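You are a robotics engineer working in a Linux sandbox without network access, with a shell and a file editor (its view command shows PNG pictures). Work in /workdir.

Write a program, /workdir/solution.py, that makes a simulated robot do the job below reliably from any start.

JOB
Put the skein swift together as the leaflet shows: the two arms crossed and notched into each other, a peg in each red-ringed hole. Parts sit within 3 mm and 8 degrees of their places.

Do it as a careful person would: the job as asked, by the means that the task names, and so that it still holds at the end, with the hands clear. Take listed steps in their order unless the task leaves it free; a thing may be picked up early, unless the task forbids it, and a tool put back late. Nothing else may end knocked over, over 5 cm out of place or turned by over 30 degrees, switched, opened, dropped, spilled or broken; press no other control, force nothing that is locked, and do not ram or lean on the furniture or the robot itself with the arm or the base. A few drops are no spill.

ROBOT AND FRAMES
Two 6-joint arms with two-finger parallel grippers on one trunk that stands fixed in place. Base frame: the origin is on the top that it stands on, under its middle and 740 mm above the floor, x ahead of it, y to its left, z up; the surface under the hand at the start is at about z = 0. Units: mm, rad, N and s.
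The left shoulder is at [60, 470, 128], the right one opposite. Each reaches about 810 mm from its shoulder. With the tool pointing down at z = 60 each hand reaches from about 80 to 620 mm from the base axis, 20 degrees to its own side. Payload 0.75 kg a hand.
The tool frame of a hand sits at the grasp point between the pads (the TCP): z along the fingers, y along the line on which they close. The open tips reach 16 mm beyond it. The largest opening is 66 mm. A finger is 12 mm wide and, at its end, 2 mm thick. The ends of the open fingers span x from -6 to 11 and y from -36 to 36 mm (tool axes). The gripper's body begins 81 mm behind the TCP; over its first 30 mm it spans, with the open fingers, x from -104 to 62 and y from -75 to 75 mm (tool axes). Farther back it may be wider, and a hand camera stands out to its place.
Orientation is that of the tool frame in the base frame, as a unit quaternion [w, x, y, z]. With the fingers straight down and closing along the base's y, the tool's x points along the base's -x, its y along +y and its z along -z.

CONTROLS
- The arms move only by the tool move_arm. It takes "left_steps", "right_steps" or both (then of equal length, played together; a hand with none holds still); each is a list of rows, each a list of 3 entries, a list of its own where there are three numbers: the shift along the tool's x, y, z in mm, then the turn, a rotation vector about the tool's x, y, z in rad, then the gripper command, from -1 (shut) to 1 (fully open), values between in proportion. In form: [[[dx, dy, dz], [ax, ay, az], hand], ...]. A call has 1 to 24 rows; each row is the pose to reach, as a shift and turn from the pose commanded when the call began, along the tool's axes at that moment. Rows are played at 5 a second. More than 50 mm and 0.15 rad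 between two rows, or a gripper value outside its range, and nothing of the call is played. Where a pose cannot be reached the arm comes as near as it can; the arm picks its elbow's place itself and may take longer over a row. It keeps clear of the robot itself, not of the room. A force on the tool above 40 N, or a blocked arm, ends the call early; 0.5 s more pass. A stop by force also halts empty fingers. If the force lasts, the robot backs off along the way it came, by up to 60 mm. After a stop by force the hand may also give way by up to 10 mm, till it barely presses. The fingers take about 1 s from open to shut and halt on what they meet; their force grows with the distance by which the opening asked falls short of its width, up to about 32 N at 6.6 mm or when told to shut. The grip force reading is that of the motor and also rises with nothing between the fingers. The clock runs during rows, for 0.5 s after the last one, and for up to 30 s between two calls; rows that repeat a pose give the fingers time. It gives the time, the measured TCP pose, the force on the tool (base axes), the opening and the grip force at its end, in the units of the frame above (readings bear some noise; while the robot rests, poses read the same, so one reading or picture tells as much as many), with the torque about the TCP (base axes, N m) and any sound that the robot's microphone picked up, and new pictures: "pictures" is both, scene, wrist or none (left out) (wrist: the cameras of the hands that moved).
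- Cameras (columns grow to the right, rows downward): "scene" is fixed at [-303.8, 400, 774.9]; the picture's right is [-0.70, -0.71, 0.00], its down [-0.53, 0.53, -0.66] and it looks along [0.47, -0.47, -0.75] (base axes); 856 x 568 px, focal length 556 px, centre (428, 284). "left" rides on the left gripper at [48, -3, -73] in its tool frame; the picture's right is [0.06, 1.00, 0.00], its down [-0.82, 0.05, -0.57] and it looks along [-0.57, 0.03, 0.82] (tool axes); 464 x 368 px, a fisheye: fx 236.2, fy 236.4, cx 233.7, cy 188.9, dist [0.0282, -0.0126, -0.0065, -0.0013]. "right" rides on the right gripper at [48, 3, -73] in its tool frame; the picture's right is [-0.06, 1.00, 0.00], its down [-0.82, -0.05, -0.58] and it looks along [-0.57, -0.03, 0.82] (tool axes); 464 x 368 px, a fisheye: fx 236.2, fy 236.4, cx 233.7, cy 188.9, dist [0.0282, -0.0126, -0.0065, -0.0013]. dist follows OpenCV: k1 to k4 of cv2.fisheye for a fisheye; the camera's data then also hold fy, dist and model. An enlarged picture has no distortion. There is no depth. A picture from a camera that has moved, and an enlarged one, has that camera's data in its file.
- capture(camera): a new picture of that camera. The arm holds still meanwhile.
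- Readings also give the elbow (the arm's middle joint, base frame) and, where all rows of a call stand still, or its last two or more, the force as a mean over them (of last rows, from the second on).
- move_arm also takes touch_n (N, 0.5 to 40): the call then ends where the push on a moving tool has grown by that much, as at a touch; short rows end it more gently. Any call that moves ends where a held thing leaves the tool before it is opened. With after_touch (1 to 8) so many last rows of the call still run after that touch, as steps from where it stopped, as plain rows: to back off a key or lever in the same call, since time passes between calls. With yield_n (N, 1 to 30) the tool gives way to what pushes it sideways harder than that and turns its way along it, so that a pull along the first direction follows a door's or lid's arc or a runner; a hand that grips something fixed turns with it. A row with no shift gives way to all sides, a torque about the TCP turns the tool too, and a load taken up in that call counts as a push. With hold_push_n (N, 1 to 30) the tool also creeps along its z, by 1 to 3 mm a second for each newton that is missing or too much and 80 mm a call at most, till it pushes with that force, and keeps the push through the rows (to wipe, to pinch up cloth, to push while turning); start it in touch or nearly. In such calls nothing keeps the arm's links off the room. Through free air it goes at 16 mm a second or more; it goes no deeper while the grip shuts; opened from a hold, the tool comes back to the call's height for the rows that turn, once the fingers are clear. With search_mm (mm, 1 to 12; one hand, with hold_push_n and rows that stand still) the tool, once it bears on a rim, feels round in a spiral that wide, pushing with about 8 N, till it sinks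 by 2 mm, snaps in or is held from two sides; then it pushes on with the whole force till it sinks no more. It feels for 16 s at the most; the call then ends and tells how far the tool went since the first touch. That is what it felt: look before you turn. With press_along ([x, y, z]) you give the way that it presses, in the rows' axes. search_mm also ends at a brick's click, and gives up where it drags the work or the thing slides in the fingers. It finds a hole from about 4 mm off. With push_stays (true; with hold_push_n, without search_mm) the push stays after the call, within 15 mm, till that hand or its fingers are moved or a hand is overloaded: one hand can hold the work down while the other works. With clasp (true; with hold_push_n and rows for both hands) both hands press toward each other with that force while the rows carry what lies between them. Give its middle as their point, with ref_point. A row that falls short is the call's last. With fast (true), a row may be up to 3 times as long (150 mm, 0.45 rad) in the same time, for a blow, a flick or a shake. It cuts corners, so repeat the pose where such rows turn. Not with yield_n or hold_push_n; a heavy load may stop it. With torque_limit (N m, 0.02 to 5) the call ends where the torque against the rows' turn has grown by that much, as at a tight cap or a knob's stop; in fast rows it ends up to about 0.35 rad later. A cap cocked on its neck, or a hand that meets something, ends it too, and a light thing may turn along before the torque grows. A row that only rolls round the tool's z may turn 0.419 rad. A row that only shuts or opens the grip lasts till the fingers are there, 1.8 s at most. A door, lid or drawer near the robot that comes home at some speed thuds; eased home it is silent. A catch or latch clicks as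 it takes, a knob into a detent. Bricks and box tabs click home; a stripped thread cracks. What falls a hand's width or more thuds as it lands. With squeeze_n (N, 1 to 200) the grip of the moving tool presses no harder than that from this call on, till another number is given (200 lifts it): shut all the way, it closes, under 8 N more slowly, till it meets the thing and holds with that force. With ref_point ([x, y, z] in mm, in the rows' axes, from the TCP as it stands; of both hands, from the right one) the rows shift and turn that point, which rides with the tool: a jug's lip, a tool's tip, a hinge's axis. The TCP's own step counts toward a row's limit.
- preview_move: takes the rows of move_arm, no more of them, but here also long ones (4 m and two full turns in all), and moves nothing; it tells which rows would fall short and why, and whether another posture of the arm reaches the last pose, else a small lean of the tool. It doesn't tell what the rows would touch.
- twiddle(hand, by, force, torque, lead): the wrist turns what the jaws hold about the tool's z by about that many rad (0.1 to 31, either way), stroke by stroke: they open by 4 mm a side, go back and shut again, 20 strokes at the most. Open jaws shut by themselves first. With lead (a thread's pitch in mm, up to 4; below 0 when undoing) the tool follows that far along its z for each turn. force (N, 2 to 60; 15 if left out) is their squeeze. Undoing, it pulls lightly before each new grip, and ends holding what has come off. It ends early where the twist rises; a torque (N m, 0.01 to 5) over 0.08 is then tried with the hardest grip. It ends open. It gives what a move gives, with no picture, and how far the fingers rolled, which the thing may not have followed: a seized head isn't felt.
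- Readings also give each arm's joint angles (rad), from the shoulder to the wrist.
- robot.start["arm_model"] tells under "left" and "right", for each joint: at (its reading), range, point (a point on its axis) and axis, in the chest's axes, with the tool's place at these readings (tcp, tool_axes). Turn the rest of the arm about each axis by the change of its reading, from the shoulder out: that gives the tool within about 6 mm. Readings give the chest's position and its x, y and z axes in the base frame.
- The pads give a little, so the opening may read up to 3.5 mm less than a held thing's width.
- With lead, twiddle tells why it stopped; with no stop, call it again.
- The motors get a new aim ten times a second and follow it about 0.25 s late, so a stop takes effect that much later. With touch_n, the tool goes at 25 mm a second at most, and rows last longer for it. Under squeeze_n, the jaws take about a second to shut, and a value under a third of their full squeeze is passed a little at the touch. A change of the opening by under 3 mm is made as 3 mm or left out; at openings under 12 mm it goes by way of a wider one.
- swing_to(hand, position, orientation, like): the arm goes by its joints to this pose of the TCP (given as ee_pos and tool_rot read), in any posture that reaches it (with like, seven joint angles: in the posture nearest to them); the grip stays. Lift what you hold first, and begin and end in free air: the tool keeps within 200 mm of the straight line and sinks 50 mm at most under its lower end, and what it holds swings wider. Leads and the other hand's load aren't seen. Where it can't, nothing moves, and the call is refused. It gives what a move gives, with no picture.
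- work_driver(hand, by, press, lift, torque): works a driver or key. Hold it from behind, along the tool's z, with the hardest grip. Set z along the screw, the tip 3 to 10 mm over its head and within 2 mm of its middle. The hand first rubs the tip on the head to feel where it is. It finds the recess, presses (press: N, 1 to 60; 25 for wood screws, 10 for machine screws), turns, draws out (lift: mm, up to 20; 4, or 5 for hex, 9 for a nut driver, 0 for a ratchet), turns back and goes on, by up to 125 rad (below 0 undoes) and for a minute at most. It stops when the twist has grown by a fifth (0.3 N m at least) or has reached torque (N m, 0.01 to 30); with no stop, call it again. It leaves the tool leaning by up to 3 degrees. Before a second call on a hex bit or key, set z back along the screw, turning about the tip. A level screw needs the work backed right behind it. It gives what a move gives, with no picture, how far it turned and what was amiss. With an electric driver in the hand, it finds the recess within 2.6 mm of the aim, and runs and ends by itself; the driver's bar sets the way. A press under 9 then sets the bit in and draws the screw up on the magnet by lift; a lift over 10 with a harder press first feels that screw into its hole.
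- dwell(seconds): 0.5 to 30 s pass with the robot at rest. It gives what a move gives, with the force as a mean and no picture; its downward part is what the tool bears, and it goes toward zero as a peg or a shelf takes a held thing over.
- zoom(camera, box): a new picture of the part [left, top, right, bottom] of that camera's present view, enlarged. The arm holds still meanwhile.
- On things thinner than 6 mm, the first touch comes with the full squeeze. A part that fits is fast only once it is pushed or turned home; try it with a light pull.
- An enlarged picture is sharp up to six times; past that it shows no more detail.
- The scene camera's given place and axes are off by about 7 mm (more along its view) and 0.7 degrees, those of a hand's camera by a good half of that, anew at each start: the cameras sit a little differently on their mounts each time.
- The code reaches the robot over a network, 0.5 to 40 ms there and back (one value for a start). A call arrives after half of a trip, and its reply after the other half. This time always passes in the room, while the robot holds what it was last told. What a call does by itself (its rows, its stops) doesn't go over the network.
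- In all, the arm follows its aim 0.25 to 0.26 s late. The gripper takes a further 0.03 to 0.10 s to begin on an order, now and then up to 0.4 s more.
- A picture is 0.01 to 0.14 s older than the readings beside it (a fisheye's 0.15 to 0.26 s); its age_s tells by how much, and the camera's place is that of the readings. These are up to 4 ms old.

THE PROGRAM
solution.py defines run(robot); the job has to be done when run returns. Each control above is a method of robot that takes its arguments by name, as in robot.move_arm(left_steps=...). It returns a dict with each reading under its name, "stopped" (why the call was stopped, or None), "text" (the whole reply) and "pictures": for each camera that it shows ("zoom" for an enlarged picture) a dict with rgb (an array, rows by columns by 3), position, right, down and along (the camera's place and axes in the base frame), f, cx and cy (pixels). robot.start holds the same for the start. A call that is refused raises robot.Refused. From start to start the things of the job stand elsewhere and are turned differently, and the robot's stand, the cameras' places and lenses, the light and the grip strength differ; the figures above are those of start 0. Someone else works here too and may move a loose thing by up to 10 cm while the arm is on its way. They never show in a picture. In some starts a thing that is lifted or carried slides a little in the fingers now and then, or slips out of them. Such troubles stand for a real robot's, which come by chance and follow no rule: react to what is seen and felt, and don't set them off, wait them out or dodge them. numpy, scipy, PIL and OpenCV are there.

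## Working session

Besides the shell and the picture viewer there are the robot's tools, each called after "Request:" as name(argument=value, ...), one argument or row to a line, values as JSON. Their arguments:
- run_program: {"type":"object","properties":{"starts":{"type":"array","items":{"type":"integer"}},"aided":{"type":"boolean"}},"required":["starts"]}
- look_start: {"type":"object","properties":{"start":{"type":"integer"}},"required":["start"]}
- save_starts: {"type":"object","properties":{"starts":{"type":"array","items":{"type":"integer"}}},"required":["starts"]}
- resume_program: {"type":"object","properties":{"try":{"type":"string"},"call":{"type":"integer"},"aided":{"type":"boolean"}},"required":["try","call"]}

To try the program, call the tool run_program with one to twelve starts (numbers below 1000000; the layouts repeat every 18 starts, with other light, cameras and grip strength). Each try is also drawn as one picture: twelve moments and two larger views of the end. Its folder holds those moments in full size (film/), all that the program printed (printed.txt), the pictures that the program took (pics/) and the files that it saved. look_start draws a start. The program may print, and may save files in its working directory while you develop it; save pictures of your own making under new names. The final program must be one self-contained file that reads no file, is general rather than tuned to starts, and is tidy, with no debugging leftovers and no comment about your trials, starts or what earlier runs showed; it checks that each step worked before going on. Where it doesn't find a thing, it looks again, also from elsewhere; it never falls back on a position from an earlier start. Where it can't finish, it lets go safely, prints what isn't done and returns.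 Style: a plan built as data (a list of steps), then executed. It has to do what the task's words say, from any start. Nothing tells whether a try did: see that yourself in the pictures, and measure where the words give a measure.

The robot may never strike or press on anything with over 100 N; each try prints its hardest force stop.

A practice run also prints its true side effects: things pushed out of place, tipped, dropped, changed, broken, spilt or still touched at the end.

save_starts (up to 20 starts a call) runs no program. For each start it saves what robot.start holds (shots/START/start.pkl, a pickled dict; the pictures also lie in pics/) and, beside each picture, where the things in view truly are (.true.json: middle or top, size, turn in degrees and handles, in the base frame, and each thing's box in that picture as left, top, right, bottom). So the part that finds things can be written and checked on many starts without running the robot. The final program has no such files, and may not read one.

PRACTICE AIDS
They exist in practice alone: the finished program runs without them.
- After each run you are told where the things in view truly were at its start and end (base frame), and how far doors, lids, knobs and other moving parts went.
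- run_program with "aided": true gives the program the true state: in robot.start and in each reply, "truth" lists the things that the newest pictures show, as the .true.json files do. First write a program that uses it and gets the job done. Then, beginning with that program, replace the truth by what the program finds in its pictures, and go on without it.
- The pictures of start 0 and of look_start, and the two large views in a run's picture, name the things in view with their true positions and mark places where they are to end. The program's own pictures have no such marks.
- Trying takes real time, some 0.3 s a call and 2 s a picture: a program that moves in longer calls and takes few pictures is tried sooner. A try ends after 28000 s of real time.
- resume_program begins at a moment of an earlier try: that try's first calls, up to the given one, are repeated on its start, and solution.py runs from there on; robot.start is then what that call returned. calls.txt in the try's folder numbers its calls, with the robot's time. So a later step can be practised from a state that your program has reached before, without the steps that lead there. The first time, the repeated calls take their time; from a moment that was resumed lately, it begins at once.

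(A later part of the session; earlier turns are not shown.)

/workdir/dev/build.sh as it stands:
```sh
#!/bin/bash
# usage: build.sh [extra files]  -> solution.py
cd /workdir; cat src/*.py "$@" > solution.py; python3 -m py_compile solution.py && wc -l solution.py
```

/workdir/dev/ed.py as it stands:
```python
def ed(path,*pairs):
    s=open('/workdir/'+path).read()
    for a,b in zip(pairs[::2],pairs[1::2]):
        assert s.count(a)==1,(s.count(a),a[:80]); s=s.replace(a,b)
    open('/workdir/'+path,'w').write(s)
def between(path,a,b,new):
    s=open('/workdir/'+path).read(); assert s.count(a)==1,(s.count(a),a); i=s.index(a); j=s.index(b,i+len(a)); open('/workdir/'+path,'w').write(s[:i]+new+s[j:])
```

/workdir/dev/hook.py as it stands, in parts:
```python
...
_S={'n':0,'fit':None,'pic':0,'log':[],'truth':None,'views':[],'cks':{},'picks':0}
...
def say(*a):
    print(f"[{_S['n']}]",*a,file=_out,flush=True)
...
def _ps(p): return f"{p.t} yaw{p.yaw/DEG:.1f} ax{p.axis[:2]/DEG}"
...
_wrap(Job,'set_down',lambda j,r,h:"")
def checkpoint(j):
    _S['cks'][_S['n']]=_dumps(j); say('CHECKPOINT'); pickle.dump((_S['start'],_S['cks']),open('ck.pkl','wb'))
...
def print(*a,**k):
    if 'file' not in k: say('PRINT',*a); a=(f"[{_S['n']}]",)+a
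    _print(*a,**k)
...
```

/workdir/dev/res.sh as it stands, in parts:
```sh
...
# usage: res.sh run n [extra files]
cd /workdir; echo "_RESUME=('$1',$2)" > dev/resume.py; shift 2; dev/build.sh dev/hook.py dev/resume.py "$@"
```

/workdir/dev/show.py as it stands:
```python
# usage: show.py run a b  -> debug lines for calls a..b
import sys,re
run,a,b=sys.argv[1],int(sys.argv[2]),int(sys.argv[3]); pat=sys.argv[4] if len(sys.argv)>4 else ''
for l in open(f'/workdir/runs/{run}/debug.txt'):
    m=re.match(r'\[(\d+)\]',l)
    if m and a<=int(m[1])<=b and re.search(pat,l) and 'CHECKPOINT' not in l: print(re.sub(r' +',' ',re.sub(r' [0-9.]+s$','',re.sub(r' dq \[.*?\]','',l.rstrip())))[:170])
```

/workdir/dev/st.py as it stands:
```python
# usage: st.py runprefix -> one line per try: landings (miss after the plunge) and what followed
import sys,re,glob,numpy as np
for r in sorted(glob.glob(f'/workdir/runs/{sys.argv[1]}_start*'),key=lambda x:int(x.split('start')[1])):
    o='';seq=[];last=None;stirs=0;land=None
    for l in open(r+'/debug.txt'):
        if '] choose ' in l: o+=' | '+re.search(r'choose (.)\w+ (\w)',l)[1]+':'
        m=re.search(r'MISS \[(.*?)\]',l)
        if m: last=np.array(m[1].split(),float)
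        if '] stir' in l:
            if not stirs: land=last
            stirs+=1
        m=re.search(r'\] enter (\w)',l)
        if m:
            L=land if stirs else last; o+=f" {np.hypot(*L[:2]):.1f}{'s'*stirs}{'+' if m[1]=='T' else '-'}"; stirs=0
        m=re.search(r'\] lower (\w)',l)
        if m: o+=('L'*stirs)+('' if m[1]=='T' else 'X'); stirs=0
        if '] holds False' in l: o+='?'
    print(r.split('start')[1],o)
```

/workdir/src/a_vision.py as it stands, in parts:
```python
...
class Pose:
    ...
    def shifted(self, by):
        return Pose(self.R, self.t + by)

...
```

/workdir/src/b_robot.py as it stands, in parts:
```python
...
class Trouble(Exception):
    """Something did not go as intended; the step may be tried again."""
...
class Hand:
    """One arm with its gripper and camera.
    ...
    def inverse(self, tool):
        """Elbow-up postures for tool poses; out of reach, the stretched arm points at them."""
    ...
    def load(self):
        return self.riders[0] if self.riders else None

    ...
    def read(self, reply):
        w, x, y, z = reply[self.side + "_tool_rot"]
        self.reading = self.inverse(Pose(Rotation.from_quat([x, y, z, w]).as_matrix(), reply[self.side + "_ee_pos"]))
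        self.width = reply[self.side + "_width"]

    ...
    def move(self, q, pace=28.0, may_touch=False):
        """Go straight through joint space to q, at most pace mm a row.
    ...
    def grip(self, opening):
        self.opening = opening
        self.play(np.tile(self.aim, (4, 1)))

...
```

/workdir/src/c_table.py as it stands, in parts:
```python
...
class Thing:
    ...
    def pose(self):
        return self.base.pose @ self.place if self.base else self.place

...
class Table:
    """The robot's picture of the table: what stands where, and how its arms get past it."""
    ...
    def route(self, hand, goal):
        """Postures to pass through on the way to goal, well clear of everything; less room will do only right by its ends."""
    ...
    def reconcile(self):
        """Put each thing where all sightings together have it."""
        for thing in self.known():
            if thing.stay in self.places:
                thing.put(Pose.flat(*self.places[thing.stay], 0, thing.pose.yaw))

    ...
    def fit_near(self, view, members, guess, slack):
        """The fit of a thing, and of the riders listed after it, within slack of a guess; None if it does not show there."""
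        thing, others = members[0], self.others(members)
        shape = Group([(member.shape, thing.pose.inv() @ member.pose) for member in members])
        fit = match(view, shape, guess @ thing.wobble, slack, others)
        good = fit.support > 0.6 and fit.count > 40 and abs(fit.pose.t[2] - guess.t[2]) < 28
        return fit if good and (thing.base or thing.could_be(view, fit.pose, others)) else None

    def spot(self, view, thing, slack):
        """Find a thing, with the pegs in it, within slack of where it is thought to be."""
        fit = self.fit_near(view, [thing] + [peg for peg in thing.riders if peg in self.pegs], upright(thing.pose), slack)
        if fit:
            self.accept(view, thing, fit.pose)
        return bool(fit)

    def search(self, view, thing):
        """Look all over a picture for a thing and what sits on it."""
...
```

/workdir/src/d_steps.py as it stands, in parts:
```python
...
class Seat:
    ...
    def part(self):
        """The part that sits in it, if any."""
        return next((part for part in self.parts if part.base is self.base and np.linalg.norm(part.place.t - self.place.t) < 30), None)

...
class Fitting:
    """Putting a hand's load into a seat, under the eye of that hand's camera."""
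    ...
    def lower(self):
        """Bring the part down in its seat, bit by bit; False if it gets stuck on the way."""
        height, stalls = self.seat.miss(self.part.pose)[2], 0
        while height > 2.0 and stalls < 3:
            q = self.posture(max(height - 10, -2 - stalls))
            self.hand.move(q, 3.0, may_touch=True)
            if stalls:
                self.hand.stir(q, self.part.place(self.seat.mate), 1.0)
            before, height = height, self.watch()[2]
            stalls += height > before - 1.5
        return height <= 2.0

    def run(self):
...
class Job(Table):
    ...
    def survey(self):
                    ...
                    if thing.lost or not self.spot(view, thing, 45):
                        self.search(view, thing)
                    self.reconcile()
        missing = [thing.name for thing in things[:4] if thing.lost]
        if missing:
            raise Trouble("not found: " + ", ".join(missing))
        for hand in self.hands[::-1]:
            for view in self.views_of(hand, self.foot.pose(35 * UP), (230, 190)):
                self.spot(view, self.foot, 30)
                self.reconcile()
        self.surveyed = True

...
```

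```bash
cd /workdir && python3 dev/show.py 022_start44 222 275 'watch|enter|lower|stir|holds|move' | cut -c1-130; python3 dev/show.py 022_start44 308 326 | cut -c1-150; python3 dev/st.py 022
```

```text
[222] watch MISS [ 1.2 0.1 20. ] yaw 44.8 tilt [-0.1 -0.1]
[224] move right tcp [248.7 -32.2 145.6] err [1.2 0.7 0.4] F [2.0, 1.7, 2.3] w 18.3
[226] move right tcp [247.2 -33.4 144.9] err [ 0.2 -0.7 -0.2] F [1.3, 0.4, 0.9] w 18.3
[228] move right tcp [247.3 -33.1 131. ] err [ 0. -0. -1.6] F [-2.4, -5.5, 0.0] w 18.3
[229] watch MISS [-0.5 -1.4 6.4] yaw 45.6 tilt [0.3 1.6]
[229] enter True
[230] move right tcp [248.4 -33.2 122.9] err [0.7 0.8 0.2] F [3.7, 9.5, 4.5] w 18.3
[231] watch MISS [-0.7 -0.9 2.3] yaw 45.0 tilt [1.2 0.7]
[232] move right tcp [247.5 -32.1 116.9] err [-0.3 1.1 -1.6] F [5.7, 9.6, 4.0] w 18.3
[233] watch MISS [-0.4 -0.2 2.8] yaw 44.7 tilt [0.7 0.3]
[234] move right tcp [249.3 -30.6 114.9] err [2.3 1.6 3.8] F [3.4, 5.3, 9.3] w 18.0
[235] stir 1.0 tcp [251.4 -32. 113.4] F [5.0, 5.5, 8.1]
[236] watch MISS [-1.9 -1.8 3. ] yaw 45.7 tilt [5. 2.4]
[237] move right tcp [250.2 -31. 113. ] err [3.1 2.4 6. ] F [4.2, 7.4, 7.4] w 17.4
[238] stir 1.0 tcp [250.7 -32.7 112.8] F [2.2, 4.6, 7.2]
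[239] watch MISS [-1.4 -0.9 2.8] yaw 45.0 tilt [1.7 0. ]
[239] lower False
[240] move right tcp [247.6 -32.1 129.9] err [-3.4 0.7 -8.9] F [0.8, 2.8, -8.1] w 17.4
[241] watch MISS [-0.6 -0.5 2.1] yaw 44.0 tilt [2.2 1.5]
[242] move right tcp [242.2 -33.4 140.9] err [-3.6 0.1 -8. ] F [4.3, 10.4, -5.5] w 17.4
[243] watch MISS [0. 0.1 2.1] yaw 43.0 tilt [-0.7 -1.5]
[245] move right tcp [240.6 -34.1 140.3] err [-1.2 0. -0.4] F [-1.0, -0.2, -1.4] w 17.4
[247] move right tcp [242.3 -35.1 140.2] err [ 0.3 -0.9 -0.4] F [-1.9, -3.4, -3.0] w 17.4
[249] move right tcp [242.5 -34.1 140.7] err [0.5 0.1 0.1] F [0.6, 1.2, -0.7] w 17.4
[251] move right tcp [242.3 -34.4 147.3] err [-0.1 -0.3 0.4] F [2.5, 4.8, -4.6] w 17.4
[252] watch MISS [-1.6 -1.6 24.4] yaw 44.0 tilt [-0.7 -2. ]
[253] stir 0.5 tcp [242.9 -32.8 150.8] F [0.2, 0.1, -4.6]
[254] watch MISS [-0.2 1.2 28. ] yaw 44.1 tilt [-1.1 -2.9]
[255] stir 1.2 tcp [243.3 -32.4 151.1] F [0.8, 5.3, -1.2]
[256] watch MISS [-0.1 1.4 28.2] yaw 44.3 tilt [-1. -3.1]
[257] stir 2.0 tcp [244.8 -32.1 151.5] F [1.9, 6.3, -1.1]
[258] watch MISS [ 1.5 2.5 28.8] yaw 43.8 tilt [-1.1 -3.4]
[259] stir 3.0 tcp [242.9 -33.1 150.7] F [-0.1, 1.3, -3.3]
[260] watch MISS [-0.5 0.1 27.8] yaw 44.1 tilt [-1.1 -2.9]
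[260] enter False
[261] move right tcp [242.9 -33.3 153.6] err [-0.1 0. 1.7] F [1.6, 1.8, -6.4] w 17.4
[262] watch MISS [-0.1 0.4 30.8] yaw 44.2 tilt [-1.2 -2.8]
[263] move right tcp [243.7 -30.3 142.5] err [-1. -0.2 -1.2] F [-3.5, -8.8, -1.4] w 17.4
[264] watch MISS [-0.6 -0. 19.7] yaw 45.1 tilt [-0.1 -0.4]
[266] move right tcp [244.6 -29.5 143. ] err [-0.3 0.1 -0. ] F [0.4, 2.0, -0.4] w 17.4
[268] move right tcp [244.6 -29.2 130.5] err [-0.2 0.1 -0.2] F [-1.1, -2.9, 1.8] w 17.4
[269] watch MISS [-0.4 -0.9 8. ] yaw 45.2 tilt [0.1 1.1]
[269] enter True
[270] move right tcp [245.3 -28.4 121.2] err [0.2 1.4 0.7] F [-0.7, 1.3, 6.2] w 17.4
[271] watch MISS [ 0. -0.6 1.6] yaw 44.7 tilt [0.2 0.8]
[271] lower True
[273] move right tcp [236. -41.6 152.9] err [-0.7 -0. 0.2] F [4.4, 9.8, -0.8] w 42.3
[274] move right tcp [228.1 -55.4 185.3] err [ 0.7 -0. 1.4] F [1.0, 1.4, -6.6] w 42.3
[275] holds True miss [-0.4 -0.7 1.8] tilt 0.7 s0.90 e0.6
[308] move right tcp [ 94.9 20.3 154. ] err [0.4 0.3 2.2] F [-1.5, -3.2, -5.5] w 42.3
[309] move right tcp [109.2 22.3 186.5] err [ 1.5 1.1 -0.1] F [-3.3, -15.4, -5.5] w 42.3
[310] spot dark arm ok s0.96 n298 e0.42 [139.1 -84.3 42.7] yaw117.3 ax[ 0.1 -0.5] d[-0.3 0.8 -0.3]
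[310] holds True miss [-0. 0.1 1.2] tilt 1.1 s0.97 e0.6
[310] route right 1 -> [ 1.3 -0.3 1.9 0. 1.2 -0.1]
[311] move right tcp [ 131.5 -150.1 221.2] err [-1.8 0.6 0.4] F [2.7, 9.0, 3.0] w 42.3
[312] learn [-0.3 -0.2 0.1 -0.4 -2.1 -1.6] [-0.6 -0.1 -0.3 -0.3 0.8 1. ] [-2.3 -8.5]
[312] spot foot ok s0.91 n64 e0.95 [138.5 -85. -0.1] yaw-62.7 ax[-0.1 -0.2] d[-0.5 -1.1 -0.9]
[312] holds True miss [ 0.6 -0.3 -0. ] tilt 0.2 s0.93 e0.8
[313] spot dark arm ok s0.95 n169 e0.85 [139. -84.6 43.3] yaw117.1 ax[-0.2 -0.3] d[0.6 0.5 1.5]
[313] holds True miss [0. 0.1 0.2] tilt 0.6 s0.94 e0.7
[314] spot dark arm ok s0.93 n255 e0.50 [138.7 -85.2 42.7] yaw117.3 ax[-0.1 -0.1] d[-0.3 -0.5 -0.7]
[314] holds True miss [-0.1 0.2 0.8] tilt 0.5 s0.92 e0.8
[315] spot dark arm ok s1.00 n64 e30.07 [135.8 -79.6 43. ] yaw117.3 ax[-0.2 -0.3] d[-2.9 5.6 0.4]
[315] route right 1 -> [ 1.4 0.1 1.7 0.2 0.8 -0.4]
[316] move right tcp [ 91.3 4.6 173.5] err [-2.1 -2.6 -1.6] F [-2.2, -8.5, -1.5] w 42.3
[317] spot dark arm ok s0.87 n156 e1.42 [139.2 -85.2 42.7] yaw116.7 ax[-0.4 -0.2] d[ 3.4 -5.6 -0.3]
[317] holds True miss [-0.2 0. 1. ] tilt 1.1 s0.98 e1.6
[318] spot pale arm FAIL 
[318] route right 3 -> [ 1.6 -0.2 2. 0. 1.1 -0.2]
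[319] move right tcp [ 82.2 -43.8 179.1] err [ 0.1 1.3 -2. ] F [1.0, 11.2, 0.3] w 42.3
[320] move right tcp [ 51.5 -75.3 190.4] err [-1. 0.1 -0.8] F [0.4, 10.3, 1.9] w 42.3
[321] move right tcp [ 39.8 -132.3 175.4] err [-1.4 1.8 0.2] F [0.2, 9.3, 1.0] w 42.3
[322] spot pale arm ok s0.91 n291 e0.49 [139. -85.1 41.8] yaw27.1 ax[ 0.2 -0. ] d[-0.2 0.1 -0.9]
[322] holds True miss [-0.1 -0.3 1.4] tilt 0.7 s0.88 e1.8
[323] spot pale arm ok s0.88 n261 e1.00 [139.9 -84.4 41.3] yaw27.1 ax[ 0.3 -0. ] d[ 0.9 0.7 -0.5]
[323] holds True miss [-1.6 -1.2 1.9] tilt 1.1 s0.95 e1.3
[323] route right 3 -> [ 0. -0.1 1.3 0. 2. 0. ]
[324] move right tcp [ 211.2 -165.9 256.1] err [-2. -2.6 -2.2] F [-0.2, 0.8, -5.2] w 42.3
[325] move right tcp [ 319.1 -288. 308.1] err [-1.3 1.7 -1.3] F [-6.7, -3.5, -6.6] w 42.3
[326] move right tcp [ 335.1 -470. 357. ] err [-1.4 0.1 0.3] F [-8.2, 0.4, -8.5] w 42.3
[326] PRINT The swift is put together.
[326] PRINT robot time 497.9 cpu 73
20  | l: 0.6s+ | r: 0.4+ | l: 0.7+ | l: 0.8s+ | l: 0.6s+ | l: 1.4s+
44  | l: 0.4+ | l: | l: 0.7+ | r: 0.5+ | r: 0.9s+ | r: 1.5+LLX 2.3ssss- 1.0+ | r: 1.7s+
49  | r: 0.9+ | r: 1.1s+ | l: | l: 0.9s+ | l: 0.9+ | l: 1.7sss- 1.1+ | l: 1.1s+
53  | r: | r: 0.9+ | r: | r: 1.0+L | l: 0.5+ | l: 0.7+ | l: 3.4ss+ | l: 2.2s+
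```

```bash
cd /workdir && python3 dev/show.py 022_start49 208 237 | cut -c1-130; cat runs/02[12]_*/debug.txt | grep -E '(spot|search|track).* ok ' | awk '{for(i=1;i<=NF;i++) if($i ~ /^e[0-9]/){v=substr($i,2); if(v+0>5) print $1,$2,$3,$4,$i}}' | sort -k2 | head -50
```

```text
[208] track5 peg 1 ok s0.96 n105 e0.32 [517. 119.5 87.4] yaw-37.4 ax[-0. -0.] d[ 0.3 0. -0.2]
[208] see_load left peg 1 hold [ 4.1 0.1 79.1] yaw-179.7 ax[29.2 -0.3]
[209] spot pale arm ok s0.89 n126 e0.73 [417.6 13.3 43. ] yaw-142.5 ax[0.9 0.4] d[ 0. -0.4 0.5]
[210] move left tcp [513.2 82. 157.1] err [0.7 1. 0.9] F [-10.4, 9.3, -3.5] w 18.6
[211] track peg 1 ok s0.93 n95 e0.36 [509.8 84.8 78. ] yaw-37.4 ax[-0. -0.2] d[0. 0.1 0. ]
[211] track pale arm ok s0.98 n182 e1.17 [418.4 13.4 41.5] yaw-142.0 ax[-0.1 0.2] d[ 0.8 0. -1.5]
[211] watch MISS [ 0.8 0.6 29.7] yaw -75.4 tilt [-0. -0.2]
[212] move left tcp [513.5 82.2 151.4] err [1.1 0.3 2.9] F [1.1, -1.5, 3.8] w 18.6
[213] track peg 1 ok s0.92 n91 e0.37 [510.5 83.9 72.2] yaw-36.9 ax[-0.2 0.3] d[ 0. -0. 0.]
[213] track pale arm ok s0.96 n183 e1.07 [418.5 13.2 41.5] yaw-142.0 ax[-0. 0.2] d[ 0.1 -0.1 -0. ]
[213] watch MISS [ 1.4 -0.2 23.9] yaw -74.9 tilt [-0.2 0.3]
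[215] move left tcp [513.1 80.8 151.5] err [ 0.2 -0.5 0. ] F [3.0, -3.4, 1.8] w 18.6
[217] move left tcp [514.2 80.3 138.4] err [ 0.5 -0.4 2.9] F [-5.3, 4.1, 2.9] w 18.6
[218] track peg 1 ok s1.00 n91 e0.35 [510.3 83.5 59.3] yaw-37.1 ax[ 0.1 -0.5] d[0. 0.1 0.1]
[218] track pale arm ok s0.91 n179 e0.98 [418. 12.8 41.6] yaw-141.8 ax[1.4 1.1] d[-0.5 -0.4 0.1]
[218] watch MISS [ 1.5 -0.8 14.3] yaw -75.3 tilt [ 0.1 -0.5]
[219] stir 0.5 tcp [514.2 80.1 137.5] F [-2.6, 3.5, 1.5]
[220] track peg 1 ok s1.00 n92 e0.36 [510.9 82.8 58.7] yaw-37.2 ax[-0.3 -0.1] d[ 0.9 -0.6 0.1]
[220] track pale arm ok s0.91 n180 e0.97 [418.3 12.5 41.6] yaw-142.0 ax[2.1 0.8] d[ 0.2 -0.3 0.1]
[220] watch MISS [ 1.4 -0.7 14.4] yaw -75.2 tilt [-0.3 -0.1]
[221] stir 1.2 tcp [511.8 82. 133.1] F [-6.7, 6.6, 1.0]
[222] track peg 1 ok s0.99 n85 e0.41 [509.4 84.4 54.5] yaw-37.1 ax[-0.9 0.3] d[ 1.7 -1.4 0.1]
[222] track pale arm ok s0.92 n184 e1.10 [417.6 11.6 42. ] yaw-140.8 ax[3.3 3.1] d[-0.7 -0.9 0.4]
[222] watch MISS [ 1.7 -0.6 14.5] yaw -76.2 tilt [-0.9 0.3]
[223] stir 2.0 tcp [510.3 83.2 131.8] F [-3.8, 3.9, 1.2]
[224] track5 peg 1 ok s0.96 n89 e0.41 [509.7 83.8 53.7] yaw-37.0 ax[-3. 2.] d[ 2.9 -2.5 0.4]
[224] track pale arm ok s0.81 n182 e1.47 [417.9 11.1 40.6] yaw-141.2 ax[3.6 2.6] d[ 0.3 -0.5 -1.4]
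[224] watch MISS [ 1.1 -0.1 15.1] yaw -75.8 tilt [-3. 2.]
[224] enter False
[225] move left tcp [509.6 82.7 141. ] err [-0.4 -0.6 -4.8] F [3.4, -3.1, -5.5] w 18.3
[226] track peg 1 ok s0.91 n89 e0.41 [509. 83.1 62.6] yaw-36.9 ax[-2.8 2. ] d[ 0.2 -0.1 -0. ]
[226] track5 pale arm ok s0.93 n177 e1.00 [417.4 12.6 41.6] yaw-142.3 ax[-0.3 -0.1] d[-0.5 1.5 1. ]
[226] watch MISS [ 0.7 0.2 13.3] yaw -74.6 tilt [-2.8 2. ]
[227] move left tcp [512.9 78.9 148.2] err [ 0.2 -0.8 -0. ] F [-13.1, 10.2, -3.0] w 18.3
[228] track peg 1 ok s0.90 n89 e0.42 [508.7 82.1 70.4] yaw-37.7 ax[-0.1 -0.2] d[ 0.1 -0. 0. ]
[228] track pale arm ok s0.99 n179 e1.05 [417. 12.9 42.1] yaw-142.5 ax[-0.4 -0.2] d[-0.4 0.3 0.5]
[228] watch MISS [ 0.6 -0.7 20.4] yaw -75.2 tilt [-0.1 -0.2]
[230] move left tcp [513.5 78.8 134. ] err [-0.2 0.5 -2.1] F [-1.9, 2.4, 1.3] w 18.3
[231] track peg 1 ok s0.95 n82 e0.44 [507.8 83.7 56.1] yaw-37.7 ax[ 1. -1.3] d[-0.1 0.1 0.1]
[231] track pale arm ok s0.96 n167 e1.02 [417.1 13. 42.2] yaw-142.6 ax[-0.4 -0.2] d[0.1 0.1 0.1]
[231] watch MISS [-0.5 1. 5.9] yaw -75.1 tilt [ 1. -1.3]
[231] enter True
[232] move left tcp [513.6 79.4 124.2] err [ 0.7 0.2 -1.8] F [9.7, -8.8, -0.8] w 18.3
[233] track peg 1 ok s0.95 n63 e0.92 [508.9 83.2 46.3] yaw-37.5 ax[ 0.2 -0.4] d[ 0.1 -0.1 -0. ]
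[233] track pale arm ok s0.97 n173 e0.95 [417.6 12.9 42.5] yaw-142.7 ax[1.9 1.6] d[ 0.5 -0.1 0.3]
[233] watch MISS [-0.8 0.1 1.9] yaw -74.8 tilt [ 0.2 -0.4]
[233] lower True
[234] grip left (42.0,) width 42.3
[235] move left tcp [503.2 86.9 152.8] err [ 0.8 -1.2 -3.5] F [13.4, -11.8, -0.7] w 42.3
[236] move left tcp [491.7 93.6 181.5] err [-0.3 -2. -3.3] F [6.5, -5.1, -2.6] w 42.3
[237] spot pale arm ok s0.91 n292 e0.46 [416.6 13.1 42.9] yaw-142.9 ax[-0.2 -0.2] d[-1. 0.3 0.4]
[237] holds True miss [-0.4 0.3 1.6] tilt 0.7 s0.96 e0.5
[237] best_turn 30 from -53
[237] route left 1 -> [ 0. -0.1 1.3 0. 2. 0. ]
[5] search dark arm e10.69
[5] search dark arm e11.33
[5] search dark arm e12.14
[5] search dark arm e6.00
[5] search dark arm e6.63
[5] search dark arm e6.82
[5] search dark arm e7.59
[35] search dark arm e8.33
[5] search dark arm e9.72
[5] search foot ok e10.82
[5] search foot ok e10.95
[5] search foot ok e12.24
[8] search foot ok e5.99
[8] search foot ok e7.17
[5] search foot ok e7.22
[5] search foot ok e7.61
[5] search foot ok e7.74
[5] search foot ok e9.07
[5] search foot ok e9.84
[5] search foot ok e9.86
[5] search leaflet ok e11.13
[5] search leaflet ok e5.17
[5] search leaflet ok e5.18
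[5] search leaflet ok e5.78
[5] search leaflet ok e7.91
[5] search leaflet ok e8.41
[5] search leaflet ok e9.05
[5] search leaflet ok e9.59
[5] search leaflet ok e9.60
[5] search pale arm e10.22
[5] search pale arm e10.52
[5] search pale arm e12.06
[5] search pale arm e12.11
[5] search pale arm e6.56
[5] search pale arm e8.48
[5] search pale arm e9.57
[5] search peg block e5.51
[12] spot dark arm e10.63
[8] spot dark arm e10.98
[8] spot dark arm e11.37
[12] spot dark arm e11.48
[8] spot dark arm e11.50
[12] spot dark arm e11.70
[315] spot dark arm e30.07
[8] spot dark arm e5.32
[8] spot dark arm e5.60
[8] spot dark arm e5.64
[8] spot foot ok e5.37
[8] spot leaflet ok e10.99
[12] spot leaflet ok e8.84
```

```bash
cd /workdir && python3 - <<'E'
exec(open('dev/ed.py').read())
ed('src/c_table.py',"fit.support > 0.6 and fit.count > 40 and abs(","fit.support > 0.6 and fit.count > 40 and fit.spread < 20 and abs(")
ed('src/d_steps.py',"        while height > 2.0 and stalls < 3:\n","        while height > 2.5 + stalls and stalls < 3:\n","        return height <= 2.0\n","        return height < 6.0\n",
"""                self.spot(view, self.foot, 30)
                self.reconcile()
""","""                if not self.spot(view, self.foot, 30):
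                    self.search(view, self.foot)
                self.reconcile()
""")
ed('dev/hook.py',"def checkpoint(j):",'''def _drop(hand,why):
    say('INJECT',why,hand.load.name,_ps(hand.load.pose)); print('inject',why,hand.load.name); keep=hand.opening; hand.grip(hand.load.opening); hand.opening=keep
    raise Trouble('dropped')
def _due(where,part):
    if not _INJECT: return False
    key=(where,'peg' if isinstance(part,Peg) else part.tone); _S[key]=_S.get(key,0)+1
    return key+(_S[key],) in _INJECT
_settle=Hand.settle
def _s(self,q,pace=28.0):
    if self.load and pace==8.0 and _due('lift',self.load):
        self.move(self.inverse(self.pose.shifted((0,0,self.load.lift*(0.6+0.6*np.random.default_rng(int(1e4*abs(self.reading[0]))).random())))),8.0); _drop(self,'lift')
    _settle(self,q,pace)
Hand.settle=_s
_travel=Table.travel
def _t(self,hand,q):
    if hand.load and _due('carry',hand.load):
        r=self.route(hand,q); self.active=hand; hand.move(r[0] if len(r)>1 else (hand.q+q)/2,20.0); _drop(hand,'carry')
    _travel(self,hand,q)
Table.travel=_t
_line=Fitting.line_up
def _l(self):
    if _due('hover',self.part): _drop(self.hand,'hover')
    _line(self)
Fitting.line_up=_l
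_frun=Fitting.run
def _f(self):
    if _due('near',self.part): _drop(self.hand,'near')
    _frun(self)
Fitting.run=_f
def checkpoint(j):''')
E
cat dev/res.sh; echo "_INJECT={('lift','peg',1),('carry','peg',3)}" > /tmp/x.py; dev/build.sh dev/hook.py /tmp/x.py
```

```text
#!/bin/bash
# usage: res.sh run n [extra files]
cd /workdir; echo "_RESUME=('$1',$2)" > dev/resume.py; shift 2; dev/build.sh dev/hook.py dev/resume.py "$@"
1837 solution.py
```

Request:
run_program(
  starts=[0,1,3],
)

```text
start 0: the program ran to its end; ended at 207 s after 93 calls; force stops 0; side effects: none; picture: runs/023_start0/film.png
truly, at the start (base frame, mm): swift foot middle [199.0, -78.0, 38.0], turned -97.0 degrees; dark arm middle [116.0, 156.0, 10.0], turned 0.0 degrees; pale arm middle [122.0, 259.0, 10.0], turned 9.0 degrees; swift peg middle [197.0, -217.0, 54.0], turned -93.0 degrees; swift peg middle [267.0, -220.0, 54.0], turned -93.0 degrees; swift peg middle [194.0, -277.0, 54.0], turned -93.0 degrees; swift peg middle [264.0, -280.0, 54.0], turned -93.0 degrees; swift leaflet middle [476.0, 14.0, 133.0], turned -72.0 degrees; peg block middle [230.0, -248.0, 12.0], turned -93.0 degrees
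truly, at the end (base frame, mm): swift foot middle [199.0, -78.0, 38.0], turned -97.0 degrees; dark arm middle [199.0, -78.0, 52.0], turned 136.0 degrees; pale arm middle [101.0, 335.0, 10.0], turned 12.0 degrees; swift peg middle [197.0, -217.0, 54.0], turned -93.0 degrees; swift peg middle [267.0, -220.0, 54.0], turned -93.0 degrees; swift peg middle [194.0, -277.0, 54.0], turned -93.0 degrees; swift peg middle [264.0, -280.0, 54.0], turned -93.0 degrees; peg block middle [230.0, -248.0, 12.0], turned -93.0 degrees
[73] notch the pale arm into the dark one: the pale arm is not where it was
[78] notch the pale arm into the dark one: no hand can fetch the part and bring it to its place
[81] notch the pale arm into the dark one: no hand can fetch the part and bring it to its place
[83] notch the pale arm into the dark one: no hand can fetch the part and bring it to its place
[84] notch the pale arm into the dark one: no hand can fetch the part and bring it to its place
[85] notch the pale arm into the dark one: no hand can fetch the part and bring it to its place
[86] notch the pale arm into the dark one: no hand can fetch the part and bring it to its place
[87] notch the pale arm into the dark one: no hand can fetch the part and bring it to its place
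[88] notch the pale arm into the dark one: no hand can fetch the part and bring it to its place
[89] notch the pale arm into the dark one: no hand can fetch the part and bring it to its place
[90] notch the pale arm into the dark one: no hand can fetch the part and bring it to its place
[91] notch the pale arm into the dark one: no hand can fetch the part and bring it to its place
[93] Not done: notch the pale arm into the dark one; put peg 1 of 4 in a red-ringed hole; put peg 2 of 4 in a red-ringed hole; put peg 3 of 4 in a red-ringed hole; put peg 4 of 4 in a red-ringed hole; look over the swift
[93] robot time 206.7 cpu 56

start 1: the program ran to its end; ended at 417 s after 269 calls; force stops 0; side effects: none; picture: runs/023_start1/film.png
truly, at the start (base frame, mm): swift foot middle [182.0, -50.0, 38.0], turned -104.0 degrees; dark arm middle [175.0, 104.0, 10.0], turned -6.0 degrees; pale arm middle [196.0, 242.0, 10.0], turned -20.0 degrees; swift peg middle [211.0, -318.0, 54.0], turned -60.0 degrees; swift peg middle [271.0, -283.0, 54.0], turned -60.0 degrees; swift peg middle [241.0, -370.0, 54.0], turned -60.0 degrees; swift peg middle [301.0, -335.0, 54.0], turned -60.0 degrees; peg block middle [256.0, -327.0, 12.0], turned -60.0 degrees; swift leaflet middle [494.0, 29.0, 133.0], turned -97.0 degrees
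truly, at the end (base frame, mm): swift foot middle [272.0, -37.0, 38.0], turned -106.0 degrees; dark arm middle [272.0, -36.0, 52.0], turned 40.0 degrees; pale arm middle [272.0, -37.0, 52.0], turned 130.0 degrees; swift peg middle [360.0, 37.0, 92.0], turned 34.0 degrees; swift peg middle [346.0, -125.0, 91.0], turned -36.0 degrees; swift peg middle [199.0, 51.0, 92.0], turned 25.0 degrees; swift peg middle [184.0, -110.0, 92.0], turned -149.0 degrees; peg block middle [256.0, -326.0, 12.0], turned -60.0 degrees
[106] inject lift peg 1
[107] put peg 1 of 4 in a red-ringed hole: dropped
[186] inject carry peg 4
[187] put peg 3 of 4 in a red-ringed hole: dropped
[269] The swift is put together.
[269] robot time 417.3 cpu 60

start 3: the program ran to its end; ended at 399 s after 264 calls; force stops 0; side effects: none; picture: runs/023_start3/film.png
truly, at the start (base frame, mm): swift foot middle [182.0, -39.0, 38.0], turned -77.0 degrees; dark arm middle [251.0, 135.0, 10.0], turned -23.0 degrees; pale arm middle [145.0, 289.0, 10.0], turned -12.0 degrees; swift peg middle [70.0, -261.0, 54.0], turned -62.0 degrees; swift peg middle [132.0, -228.0, 54.0], turned -62.0 degrees; swift peg middle [98.0, -314.0, 54.0], turned -62.0 degrees; swift peg middle [160.0, -281.0, 54.0], turned -62.0 degrees; swift leaflet middle [465.0, -185.0, 133.0], turned -95.0 degrees; peg block middle [115.0, -271.0, 12.0], turned -62.0 degrees
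truly, at the end (base frame, mm): swift foot middle [182.0, -39.0, 38.0], turned -77.0 degrees; dark arm middle [181.0, -39.0, 52.0], turned -67.0 degrees; pale arm middle [181.0, -39.0, 52.0], turned 22.0 degrees; swift peg middle [93.0, -237.0, 33.0], turned 5.0 degrees; swift peg middle [74.0, -83.0, 91.0], turned -85.0 degrees; swift peg middle [287.0, 5.0, 92.0], turned 158.0 degrees; swift peg middle [226.0, -144.0, 92.0], turned -22.0 degrees; swift leaflet middle [465.0, -185.0, 133.0], turned -95.0 degrees
[109] inject lift peg 3
[110] put peg 1 of 4 in a red-ringed hole: dropped
[194] inject carry peg 4
[195] put peg 3 of 4 in a red-ringed hole: dropped
[249] put peg 4 of 4 in a red-ringed hole: no hand can fetch the part and bring it to its place
[252] put peg 4 of 4 in a red-ringed hole: no hand can fetch the part and bring it to its place
[253] put peg 4 of 4 in a red-ringed hole: no hand can fetch the part and bring it to its place
[254] put peg 4 of 4 in a red-ringed hole: no hand can fetch the part and bring it to its place
[255] put peg 4 of 4 in a red-ringed hole: no hand can fetch the part and bring it to its place
[256] put peg 4 of 4 in a red-ringed hole: no hand can fetch the part and bring it to its place
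[257] put peg 4 of 4 in a red-ringed hole: no hand can fetch the part and bring it to its place
[258] put peg 4 of 4 in a red-ringed hole: no hand can fetch the part and bring it to its place
[259] put peg 4 of 4 in a red-ringed hole: no hand can fetch the part and bring it to its place
[260] put peg 4 of 4 in a red-ringed hole: no hand can fetch the part and bring it to its place
[261] put peg 4 of 4 in a red-ringed hole: no hand can fetch the part and bring it to its place
[262] put peg 4 of 4 in a red-ringed hole: no hand can fetch the part and bring it to its place
[264] Not done: put peg 4 of 4 in a red-ringed hole; look over the swift
[264] robot time 398.8 cpu 55
```

```bash
cd /workdir && python3 dev/show.py 023_start0 66 82 | cut -c1-150; python3 dev/show.py 023_start3 108 120 | cut -c1-150;  python3 dev/show.py 023_start3 194 205 | cut -c1-150; python3 dev/show.py 023_start3 0 300 'choose|seek|holds'; python3 dev/show.py 023_start1 0 300 'choose|seek|search|PRINT'| cut -c1-150
```

```text
[66] track dark arm ok s0.90 n309 e0.38 [202.2 -76. 42.7] yaw136.0 ax[0. 0.4] d[-0. -0. -0.]
[66] track foot ok s0.83 n84 e0.41 [202.2 -75.7 -0.2] yaw-43.9 ax[ 0.8 -0.1] d[ 0.3 0.3 -0. ]
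[66] watch MISS [-1. -0.2 0.9] yaw -0.1 tilt [0. 0.4]
[66] lower True
[67] grip left (48.0,) width 47.5
[68] move left tcp [173.8 -47.1 91.1] err [ 0.2 0.9 -5. ] F [0.3, -0.4, -7.1] w 47.5
[69] move left tcp [172.1 -44.4 121.2] err [ 1.7 -0.2 -4.6] F [0.9, 0.0, -6.1] w 47.5
[70] learn [-0.5 0.2 -0. 2.4 -0.3 1.2] [-0.2 -0. -0.2 -0.7 -0.4 -2.6] [-9. 11.8]
[70] spot foot ok s0.87 n101 e0.63 [202. -76.9 -0.1] yaw-43.9 ax[ 0.7 -0.8] d[-0.2 -1.3 0.1]
[70] holds True miss [-0.7 1.1 0.6] tilt 0.6 s0.91 e0.9
[70] best_turn 0 from 136
[70] choose left pale arm seat 1 pick -9.8 total -8.8 lean -12
[70] route left 1 -> [-0.9 -0.2 2.3 -0.2 1.2 -0.9]
[72] move left tcp [173.8 264.6 91.5] err [ 0.4 -1.2 2.4] F [5.0, -7.9, 0.7] w 47.5
[73] spot pale arm FAIL s0.09 n86 e4.40 
[73] PRINT notch the pale arm into the dark one: the pale arm is not where it was
[74] grip left (48.0,) width 47.5
[75] move left tcp [172.6 263.9 115.7] err [-1.1 -0.6 2.3] F [0.0, 0.0, -7.0] w 47.5
[76] move left tcp [171.5 263.1 140.3] err [-1.1 -0.8 2.6] F [0.6, -0.2, -6.2] w 47.5
[77] search pale arm FAIL 
[78] search pale arm ok s0.23 n198 e8.77 [103.9 333.3 0. ] yaw11.4 ax[-1.5 2.9] d[-20.1 73.5 0. ]
[78] seek pale arm True
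[78] best_turn 0 from 136
[78] PRINT notch the pale arm into the dark one: no hand can fetch the part and bring it to its place
[79] grip left (48.0,) width 47.5
[80] move left tcp [170.5 262.8 164.7] err [-1. -0.3 2.4] F [0.7, 1.3, -6.9] w 47.5
[81] move left tcp [169.1 262.6 189.8] err [-1.4 -0.3 3.1] F [-0.8, 0.0, -5.6] w 47.5
[81] best_turn 0 from 136
[81] PRINT notch the pale arm into the dark one: no hand can fetch the part and bring it to its place
[82] grip left (48.0,) width 47.5
[108] grip right (0.0,) width 18.4
[109] move right tcp [ 131.2 -225.5 113. ] err [ 2. -2.7 -0.5] F [0.1, -0.5, -6.5] w 18.2
[109] INJECT lift peg 3 [ 133.9 -228.8 36.8] yaw87.9 ax[-1.1 -0.2]
[109] PRINT inject lift peg 3
[110] grip right (42.0,) width 42.2
[110] PRINT put peg 1 of 4 in a red-ringed hole: dropped
[111] grip right (0.0,) width 0.0
[112] grip right (42.0,) width 42.3
[113] move right tcp [ 132.3 -225.7 136.7] err [ 1.3 -0.7 -0.2] F [0.5, -0.4, -6.0] w 42.3
[114] move right tcp [ 133.6 -226.4 157.8] err [ 1.3 -0.7 -0.8] F [0.6, -0.4, -6.4] w 42.3
[115] search peg 3 FAIL s0.30 n50 e4.56 
[115] search_block peg 3 ok s0.81 n48 e2.56 [ 132. -225.7 11.8] yaw117.9 ax[-0.4 -0.3] 
[115] seek peg 3 True
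[115] best_turn 0 from -67
[115] choose right peg 3 seat 4 pick -9.5 total -9.5 lean 22
[115] route right 1 -> [ 0.9 -0.5 2.3 0.4 1.2 -1.3]
[116] move right tcp [ 140.7 -244.5 153.9] err [-1.4 1.6 -0.1] F [-3.9, -4.5, -3.8] w 42.3
[117] spot peg 3 ok s0.92 n83 e0.94 [ 131.9 -225.1 12.5] yaw117.9 ax[-0.1 -0.7] d[-0.2 0.6 0.7]
[117] track peg 3 ok s0.92 n83 e0.92 [ 131.9 -225.1 12.5] yaw117.9 ax[-0.1 -0.7] d[ 0. -0. -0.]
[118] move right tcp [ 135.7 -231. 116.9] err [0.8 1.1 1.1] F [0.5, 0.3, 4.8] w 42.3
[119] track peg 3 ok s0.93 n141 e0.35 [ 131.9 -225.6 12.1] yaw117.9 ax[-0.2 -0.6] d[ 0. -0.4 -0.4]
[120] move right tcp [ 129.3 -222.9 88.4] err [-0.7 0.2 -1.1] F [0.4, 0.3, 4.4] w 42.3
[194] move right tcp [ 125.5 -177.4 158.8] err [ 0.5 -1.4 -1.8] F [-2.2, -7.3, -2.3] w 18.2
[194] INJECT carry peg 4 [ 127.2 -186.2 82.7] yaw106.7 ax[-0.4 3.4]
[194] PRINT inject carry peg 4
[195] grip right (42.0,) width 42.2
[195] PRINT put peg 3 of 4 in a red-ringed hole: dropped
[196] grip right (0.0,) width 0.0
[197] grip right (42.0,) width 41.8
[198] move right tcp [ 126.4 -175.9 180.8] err [ 0.3 0.5 -0.8] F [-0.1, 0.1, -6.3] w 41.8
[199] move right tcp [ 126.6 -176.1 202.3] err [ 0.1 -0.2 -0.5] F [-0.7, 1.3, -6.4] w 41.8
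[200] search peg 4 FAIL s0.44 n48 e24.24 
[200] search_block peg 4 FAIL 
[201] search peg 4 FAIL s0.53 n62 e16.62 
[201] route right 1 -> [ 1.3 -0.3 2.1 0. 1.3 0.3]
[202] move right tcp [ 121.5 -207.4 152. ] err [ 0. 0.1 -0.4] F [1.5, 1.3, 3.0] w 41.8
[203] search peg 4 FAIL 
[203] search_block peg 4 ok s1.00 n61 e1.64 [ 92.6 -192.2 28.5] yaw-90.5 ax[ -1.4 -57.1] 
[203] seek peg 4 True
[203] best_turn 0 from -67
[203] choose right peg 2 seat 5 pick 0.7 total 0.9 lean 31
[203] route right 1 -> [ 1. -0.2 2.2 0.2 1.7 -2.7]
[205] move right tcp [ 125.3 -295.4 150.1] err [-0.2 1.2 1.1] F [0.9, 1.3, 2.8] w 41.8
[23] choose left dark arm seat 0 pick -9.9 total -9.4 lean 12
[66] holds True miss [0.6 0.2 0. ] tilt 0.2 s0.98 e0.9
[66] choose left pale arm seat 1 pick -9.9 total -9.3 lean 0
[98] holds True miss [ 0.7 0.2 -0.9] tilt 0.4 s1.00 e1.4
[98] choose right peg 3 seat 4 pick 0.3 total 0.4 lean 22
[115] seek peg 3 True
[115] choose right peg 3 seat 4 pick -9.5 total -9.5 lean 22
[146] holds True miss [-0.1 -0.3 1.3] tilt 0.5 s0.88 e0.6
[146] choose right peg 1 seat 3 pick 0.5 total 0.5 lean 22
[180] holds True miss [-0.1 -0.2 1. ] tilt 0.8 s0.94 e0.6
[180] choose right peg 4 seat 5 pick 0.5 total 0.8 lean 22
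[203] seek peg 4 True
[203] choose right peg 2 seat 5 pick 0.7 total 0.9 lean 31
[249] holds True miss [-0. -0.7 1.4] tilt 1.0 s0.95 e0.6
[5] search foot ok s0.18 n124 e15.41 [181.8 -59.5 0. ] yaw-0.0 ax[-0. 0.4] 
[5] search dark arm ok s0.90 n198 e7.83 [174.7 93.7 0. ] yaw173.0 ax[-0.9 -1.1] 
[5] search pale arm FAIL 
[5] search peg block ok s0.89 n229 e2.26 [ 255.9 -336.8 0. ] yaw119.6 ax[-0.4 0.2] 
[5] search leaflet ok s0.31 n166 e8.43 [499.5 20.6 0. ] yaw-96.9 ax[ 1.4 -0.3] 
[8] search pale arm ok s0.98 n217 e2.04 [200.5 237.1 -0.6] yaw158.0 ax[-0.2 0.3] 
[16] search foot ok s0.82 n140 e0.96 [271.2 -34.7 1.6] yaw0.2 ax[ 0.7 -0.2] d[90.4 14.3 1.6]
[22] choose left dark arm seat 0 pick -9.8 total -8.2 lean -12
[57] choose left pale arm seat 1 pick -9.9 total -5.6 lean -25
[95] choose right peg 1 seat 2 pick 0.3 total 0.3 lean 22
[106] PRINT inject lift peg 1
[107] PRINT put peg 1 of 4 in a red-ringed hole: dropped
[112] search peg 1 FAIL s0.38 n13 e19.86 
[112] search_block peg 1 ok s0.77 n48 e2.61 [ 302.9 -333.1 11.5] yaw120.0 ax[ 0.1 -0.1] 
[112] seek peg 1 True
[112] choose right peg 1 seat 2 pick -9.4 total -9.4 lean 22
[141] choose right peg 3 seat 4 pick 0.1 total 0.1 lean 22
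[176] choose right peg 4 seat 5 pick 0.5 total 0.8 lean 22
[186] PRINT inject carry peg 4
[187] PRINT put peg 3 of 4 in a red-ringed hole: dropped
[192] search peg 4 FAIL 
[192] search_block peg 4 FAIL s0.42 n40 e9.52 
[193] search peg 4 ok s0.60 n53 e16.63 [ 193.9 -216.2 8.4] yaw-140.1 ax[-44.6 -35.9] 
[193] seek peg 4 True
[193] choose right peg 2 seat 5 pick 0.5 total 0.8 lean 22
[222] choose right peg 4 seat 3 pick 0.7 total 9.3 lean 65
[269] PRINT The swift is put together.
[269] PRINT robot time 417.3 cpu 60
```

View /workdir/runs/023_start3/film.png

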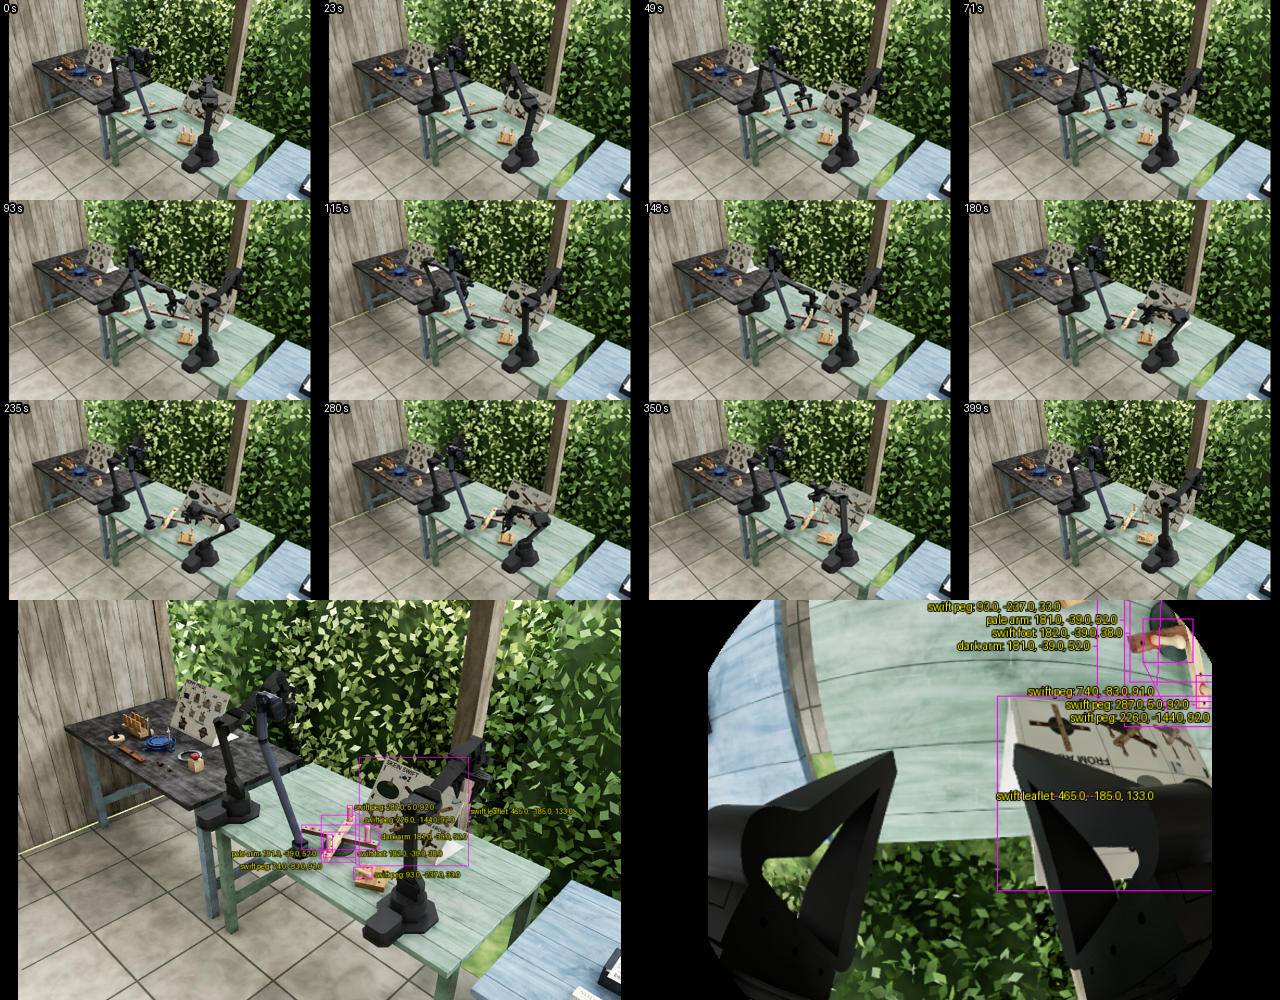

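```bash
cd /workdir && cat dev/p1.py; cat dev/lib.py; grep -l "left the tool" runs/*/printed.txt | head -20; grep -h "left the tool" runs/*/printed.txt | cut -c1-110; grep -H "not where it was\|lost from sight" runs/*/printed.txt | cut -c1-130
```

```text
exec(open('/workdir/dev/lib.py').read())
def mkjob(s):
    st,T=start(s); J=Job(Fake(st))
    for h in J.hands: h.reading=PARKED.copy()
    for t,n in ((J.foot,'foot'),(J.dark,'dark'),(J.pale,'pale'),(J.block,'block'),(J.leaflet,'leaflet')):
        if n in T: t.move_to(None,T[n])
    return J
def plan(J):
    o=''
    for seats in [[J.on_pin],[J.across]]+[J.rings]*4:
        a=J.best_turn(); J.foot.put(J.foot.pose@Pose.flat(0,0,0,a))
        if not J.on_pin.part: o+=f" head {J.on_pin.goal().yaw/DEG%180:.0f}"
        elif a: o+=f" TURN{a/DEG:.0f}"
        try: w,seat=J.choose(seats)
        except Trouble: o+=' | NONE'; break
        o+=f" | {w.hand.side[0]}{np.arcsin(w.grip.axis[0])/DEG:.0f} {w.strain+10*(w.part.base is None):.0f}+{J.total_strain(w,seat,seat.goal())-w.strain:.0f}"
        w.part.move_to(seat.base,seat.place)
    return o
if __name__=='__main__':
  for s in map(int,sys.argv[1:]):
    J=mkjob(s); t0=time.time(); print(s,plan(J),f"{time.time()-t0:.1f}s {'' if not J.leaflet.lost else 'NOLEAF'}")
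import glob,sys,time,pickle,json
for f in sorted(glob.glob('/workdir/src/*.py')): exec(compile(open(f).read(),f,'exec'))
_t=open('/workdir/dev/tools.py').read(); exec(_t[_t.index('np.set_printoptions'):])
class Fake:
    Refused=RuntimeError
    def __init__(s,st): s.start=st
    def capture(s,camera): return s.start
def load(run): return pickle.load(open(f'/workdir/runs/{run}/log.pkl','rb'))
def zooms(log): return {t:r['pictures']['zoom'] for n,t,k,r in log if n=='zoom'}
def jr(h,r):
    q=np.array(r[h+'_joint angles'])[[0,1,3,4,5,6]]
    return q*np.array([-1,1,1,-1,1,-1]) if h=='left' else q
def lookviews(s):
    D=pickle.load(open(sorted(glob.glob(f'/workdir/runs/*_start{s}/views.pkl'))[-1],'rb')); V={}
    for k,p in D.items():
        V[k]=View(p)
        if 'hidden' in p: V[k].hidden=p['hidden']
    return V
runs/012_start9/printed.txt
runs/014_start11/printed.txt
runs/016_start13/printed.txt
runs/016_start8/printed.txt
runs/021_start34/printed.txt
runs/022_start44/printed.txt
runs/022_start53/printed.txt
[34] put the dark arm on the foot's pin: the left arm was stopped: stopped in row 8 (left hand): the held thin
[79] notch the pale arm into it: the left arm was stopped: stopped in row 9 (left hand): the held thing left t
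[36] put the dark arm on the foot's pin: stopped in row 9 (right hand): the held thing left the tool; the comm
[41] put the dark arm on the foot's pin: stopped in row 6 (left hand): the held thing left the tool; the comma
[106] notch the pale arm into the dark one: stopped in row 9 (left hand): the held thing left the tool; the co
[71] notch the pale arm into the dark one: stopped in row 7 (right hand): the held thing left the tool; the co
[84] notch the pale arm into the dark one: stopped in row 7 (left hand): the held thing left the tool; the com
[108] notch the pale arm into the dark one: stopped in row 9 (right hand): the held thing left the tool; the c
runs/014_start15/printed.txt:[100] put a peg in ringed hole 1: the peg 1 was lost from sight
runs/014_start16/printed.txt:[29] put the dark arm on the foot's pin: the dark arm was lost from sight
runs/014_start2/printed.txt:[74] notch the pale arm into it: the pale arm was lost from sight
runs/016_start10/printed.txt:[182] put peg 3 of 4 in a red-ringed hole: the peg 3 was lost from sight
runs/016_start10/printed.txt:[237] put peg 4 of 4 in a red-ringed hole: the peg 3 was lost from sight
runs/016_start10/printed.txt:[242] put peg 4 of 4 in a red-ringed hole: the peg 3 was lost from sight
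runs/016_start10/printed.txt:[249] put peg 4 of 4 in a red-ringed hole: the peg 3 was lost from sight
runs/016_start10/printed.txt:[254] put peg 4 of 4 in a red-ringed hole: the peg 3 was lost from sight
runs/016_start10/printed.txt:[259] put peg 4 of 4 in a red-ringed hole: the peg 3 was lost from sight
runs/016_start10/printed.txt:[268] put peg 4 of 4 in a red-ringed hole: the peg 3 was lost from sight
runs/016_start10/printed.txt:[273] put peg 4 of 4 in a red-ringed hole: the peg 3 was lost from sight
runs/016_start10/printed.txt:[278] put peg 4 of 4 in a red-ringed hole: the peg 3 was lost from sight
runs/016_start10/printed.txt:[283] put peg 4 of 4 in a red-ringed hole: the peg 3 was lost from sight
runs/016_start10/printed.txt:[288] put peg 4 of 4 in a red-ringed hole: the peg 3 was lost from sight
runs/016_start10/printed.txt:[296] put peg 4 of 4 in a red-ringed hole: the peg 3 was lost from sight
runs/016_start11/printed.txt:[27] put the dark arm on the foot's pin: the dark arm was lost from sight
runs/016_start6/printed.txt:[71] notch the pale arm into the dark one: the pale arm was lost from sight
runs/021_start23/printed.txt:[26] put the dark arm on the foot's pin: the dark arm was lost from sight
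runs/021_start26/printed.txt:[30] put the dark arm on the foot's pin: the dark arm was lost from sight
runs/022_start53/printed.txt:[38] put the dark arm on the foot's pin: the foot is not where it was
runs/023_start0/printed.txt:[73] notch the pale arm into the dark one: the pale arm is not where it was
```

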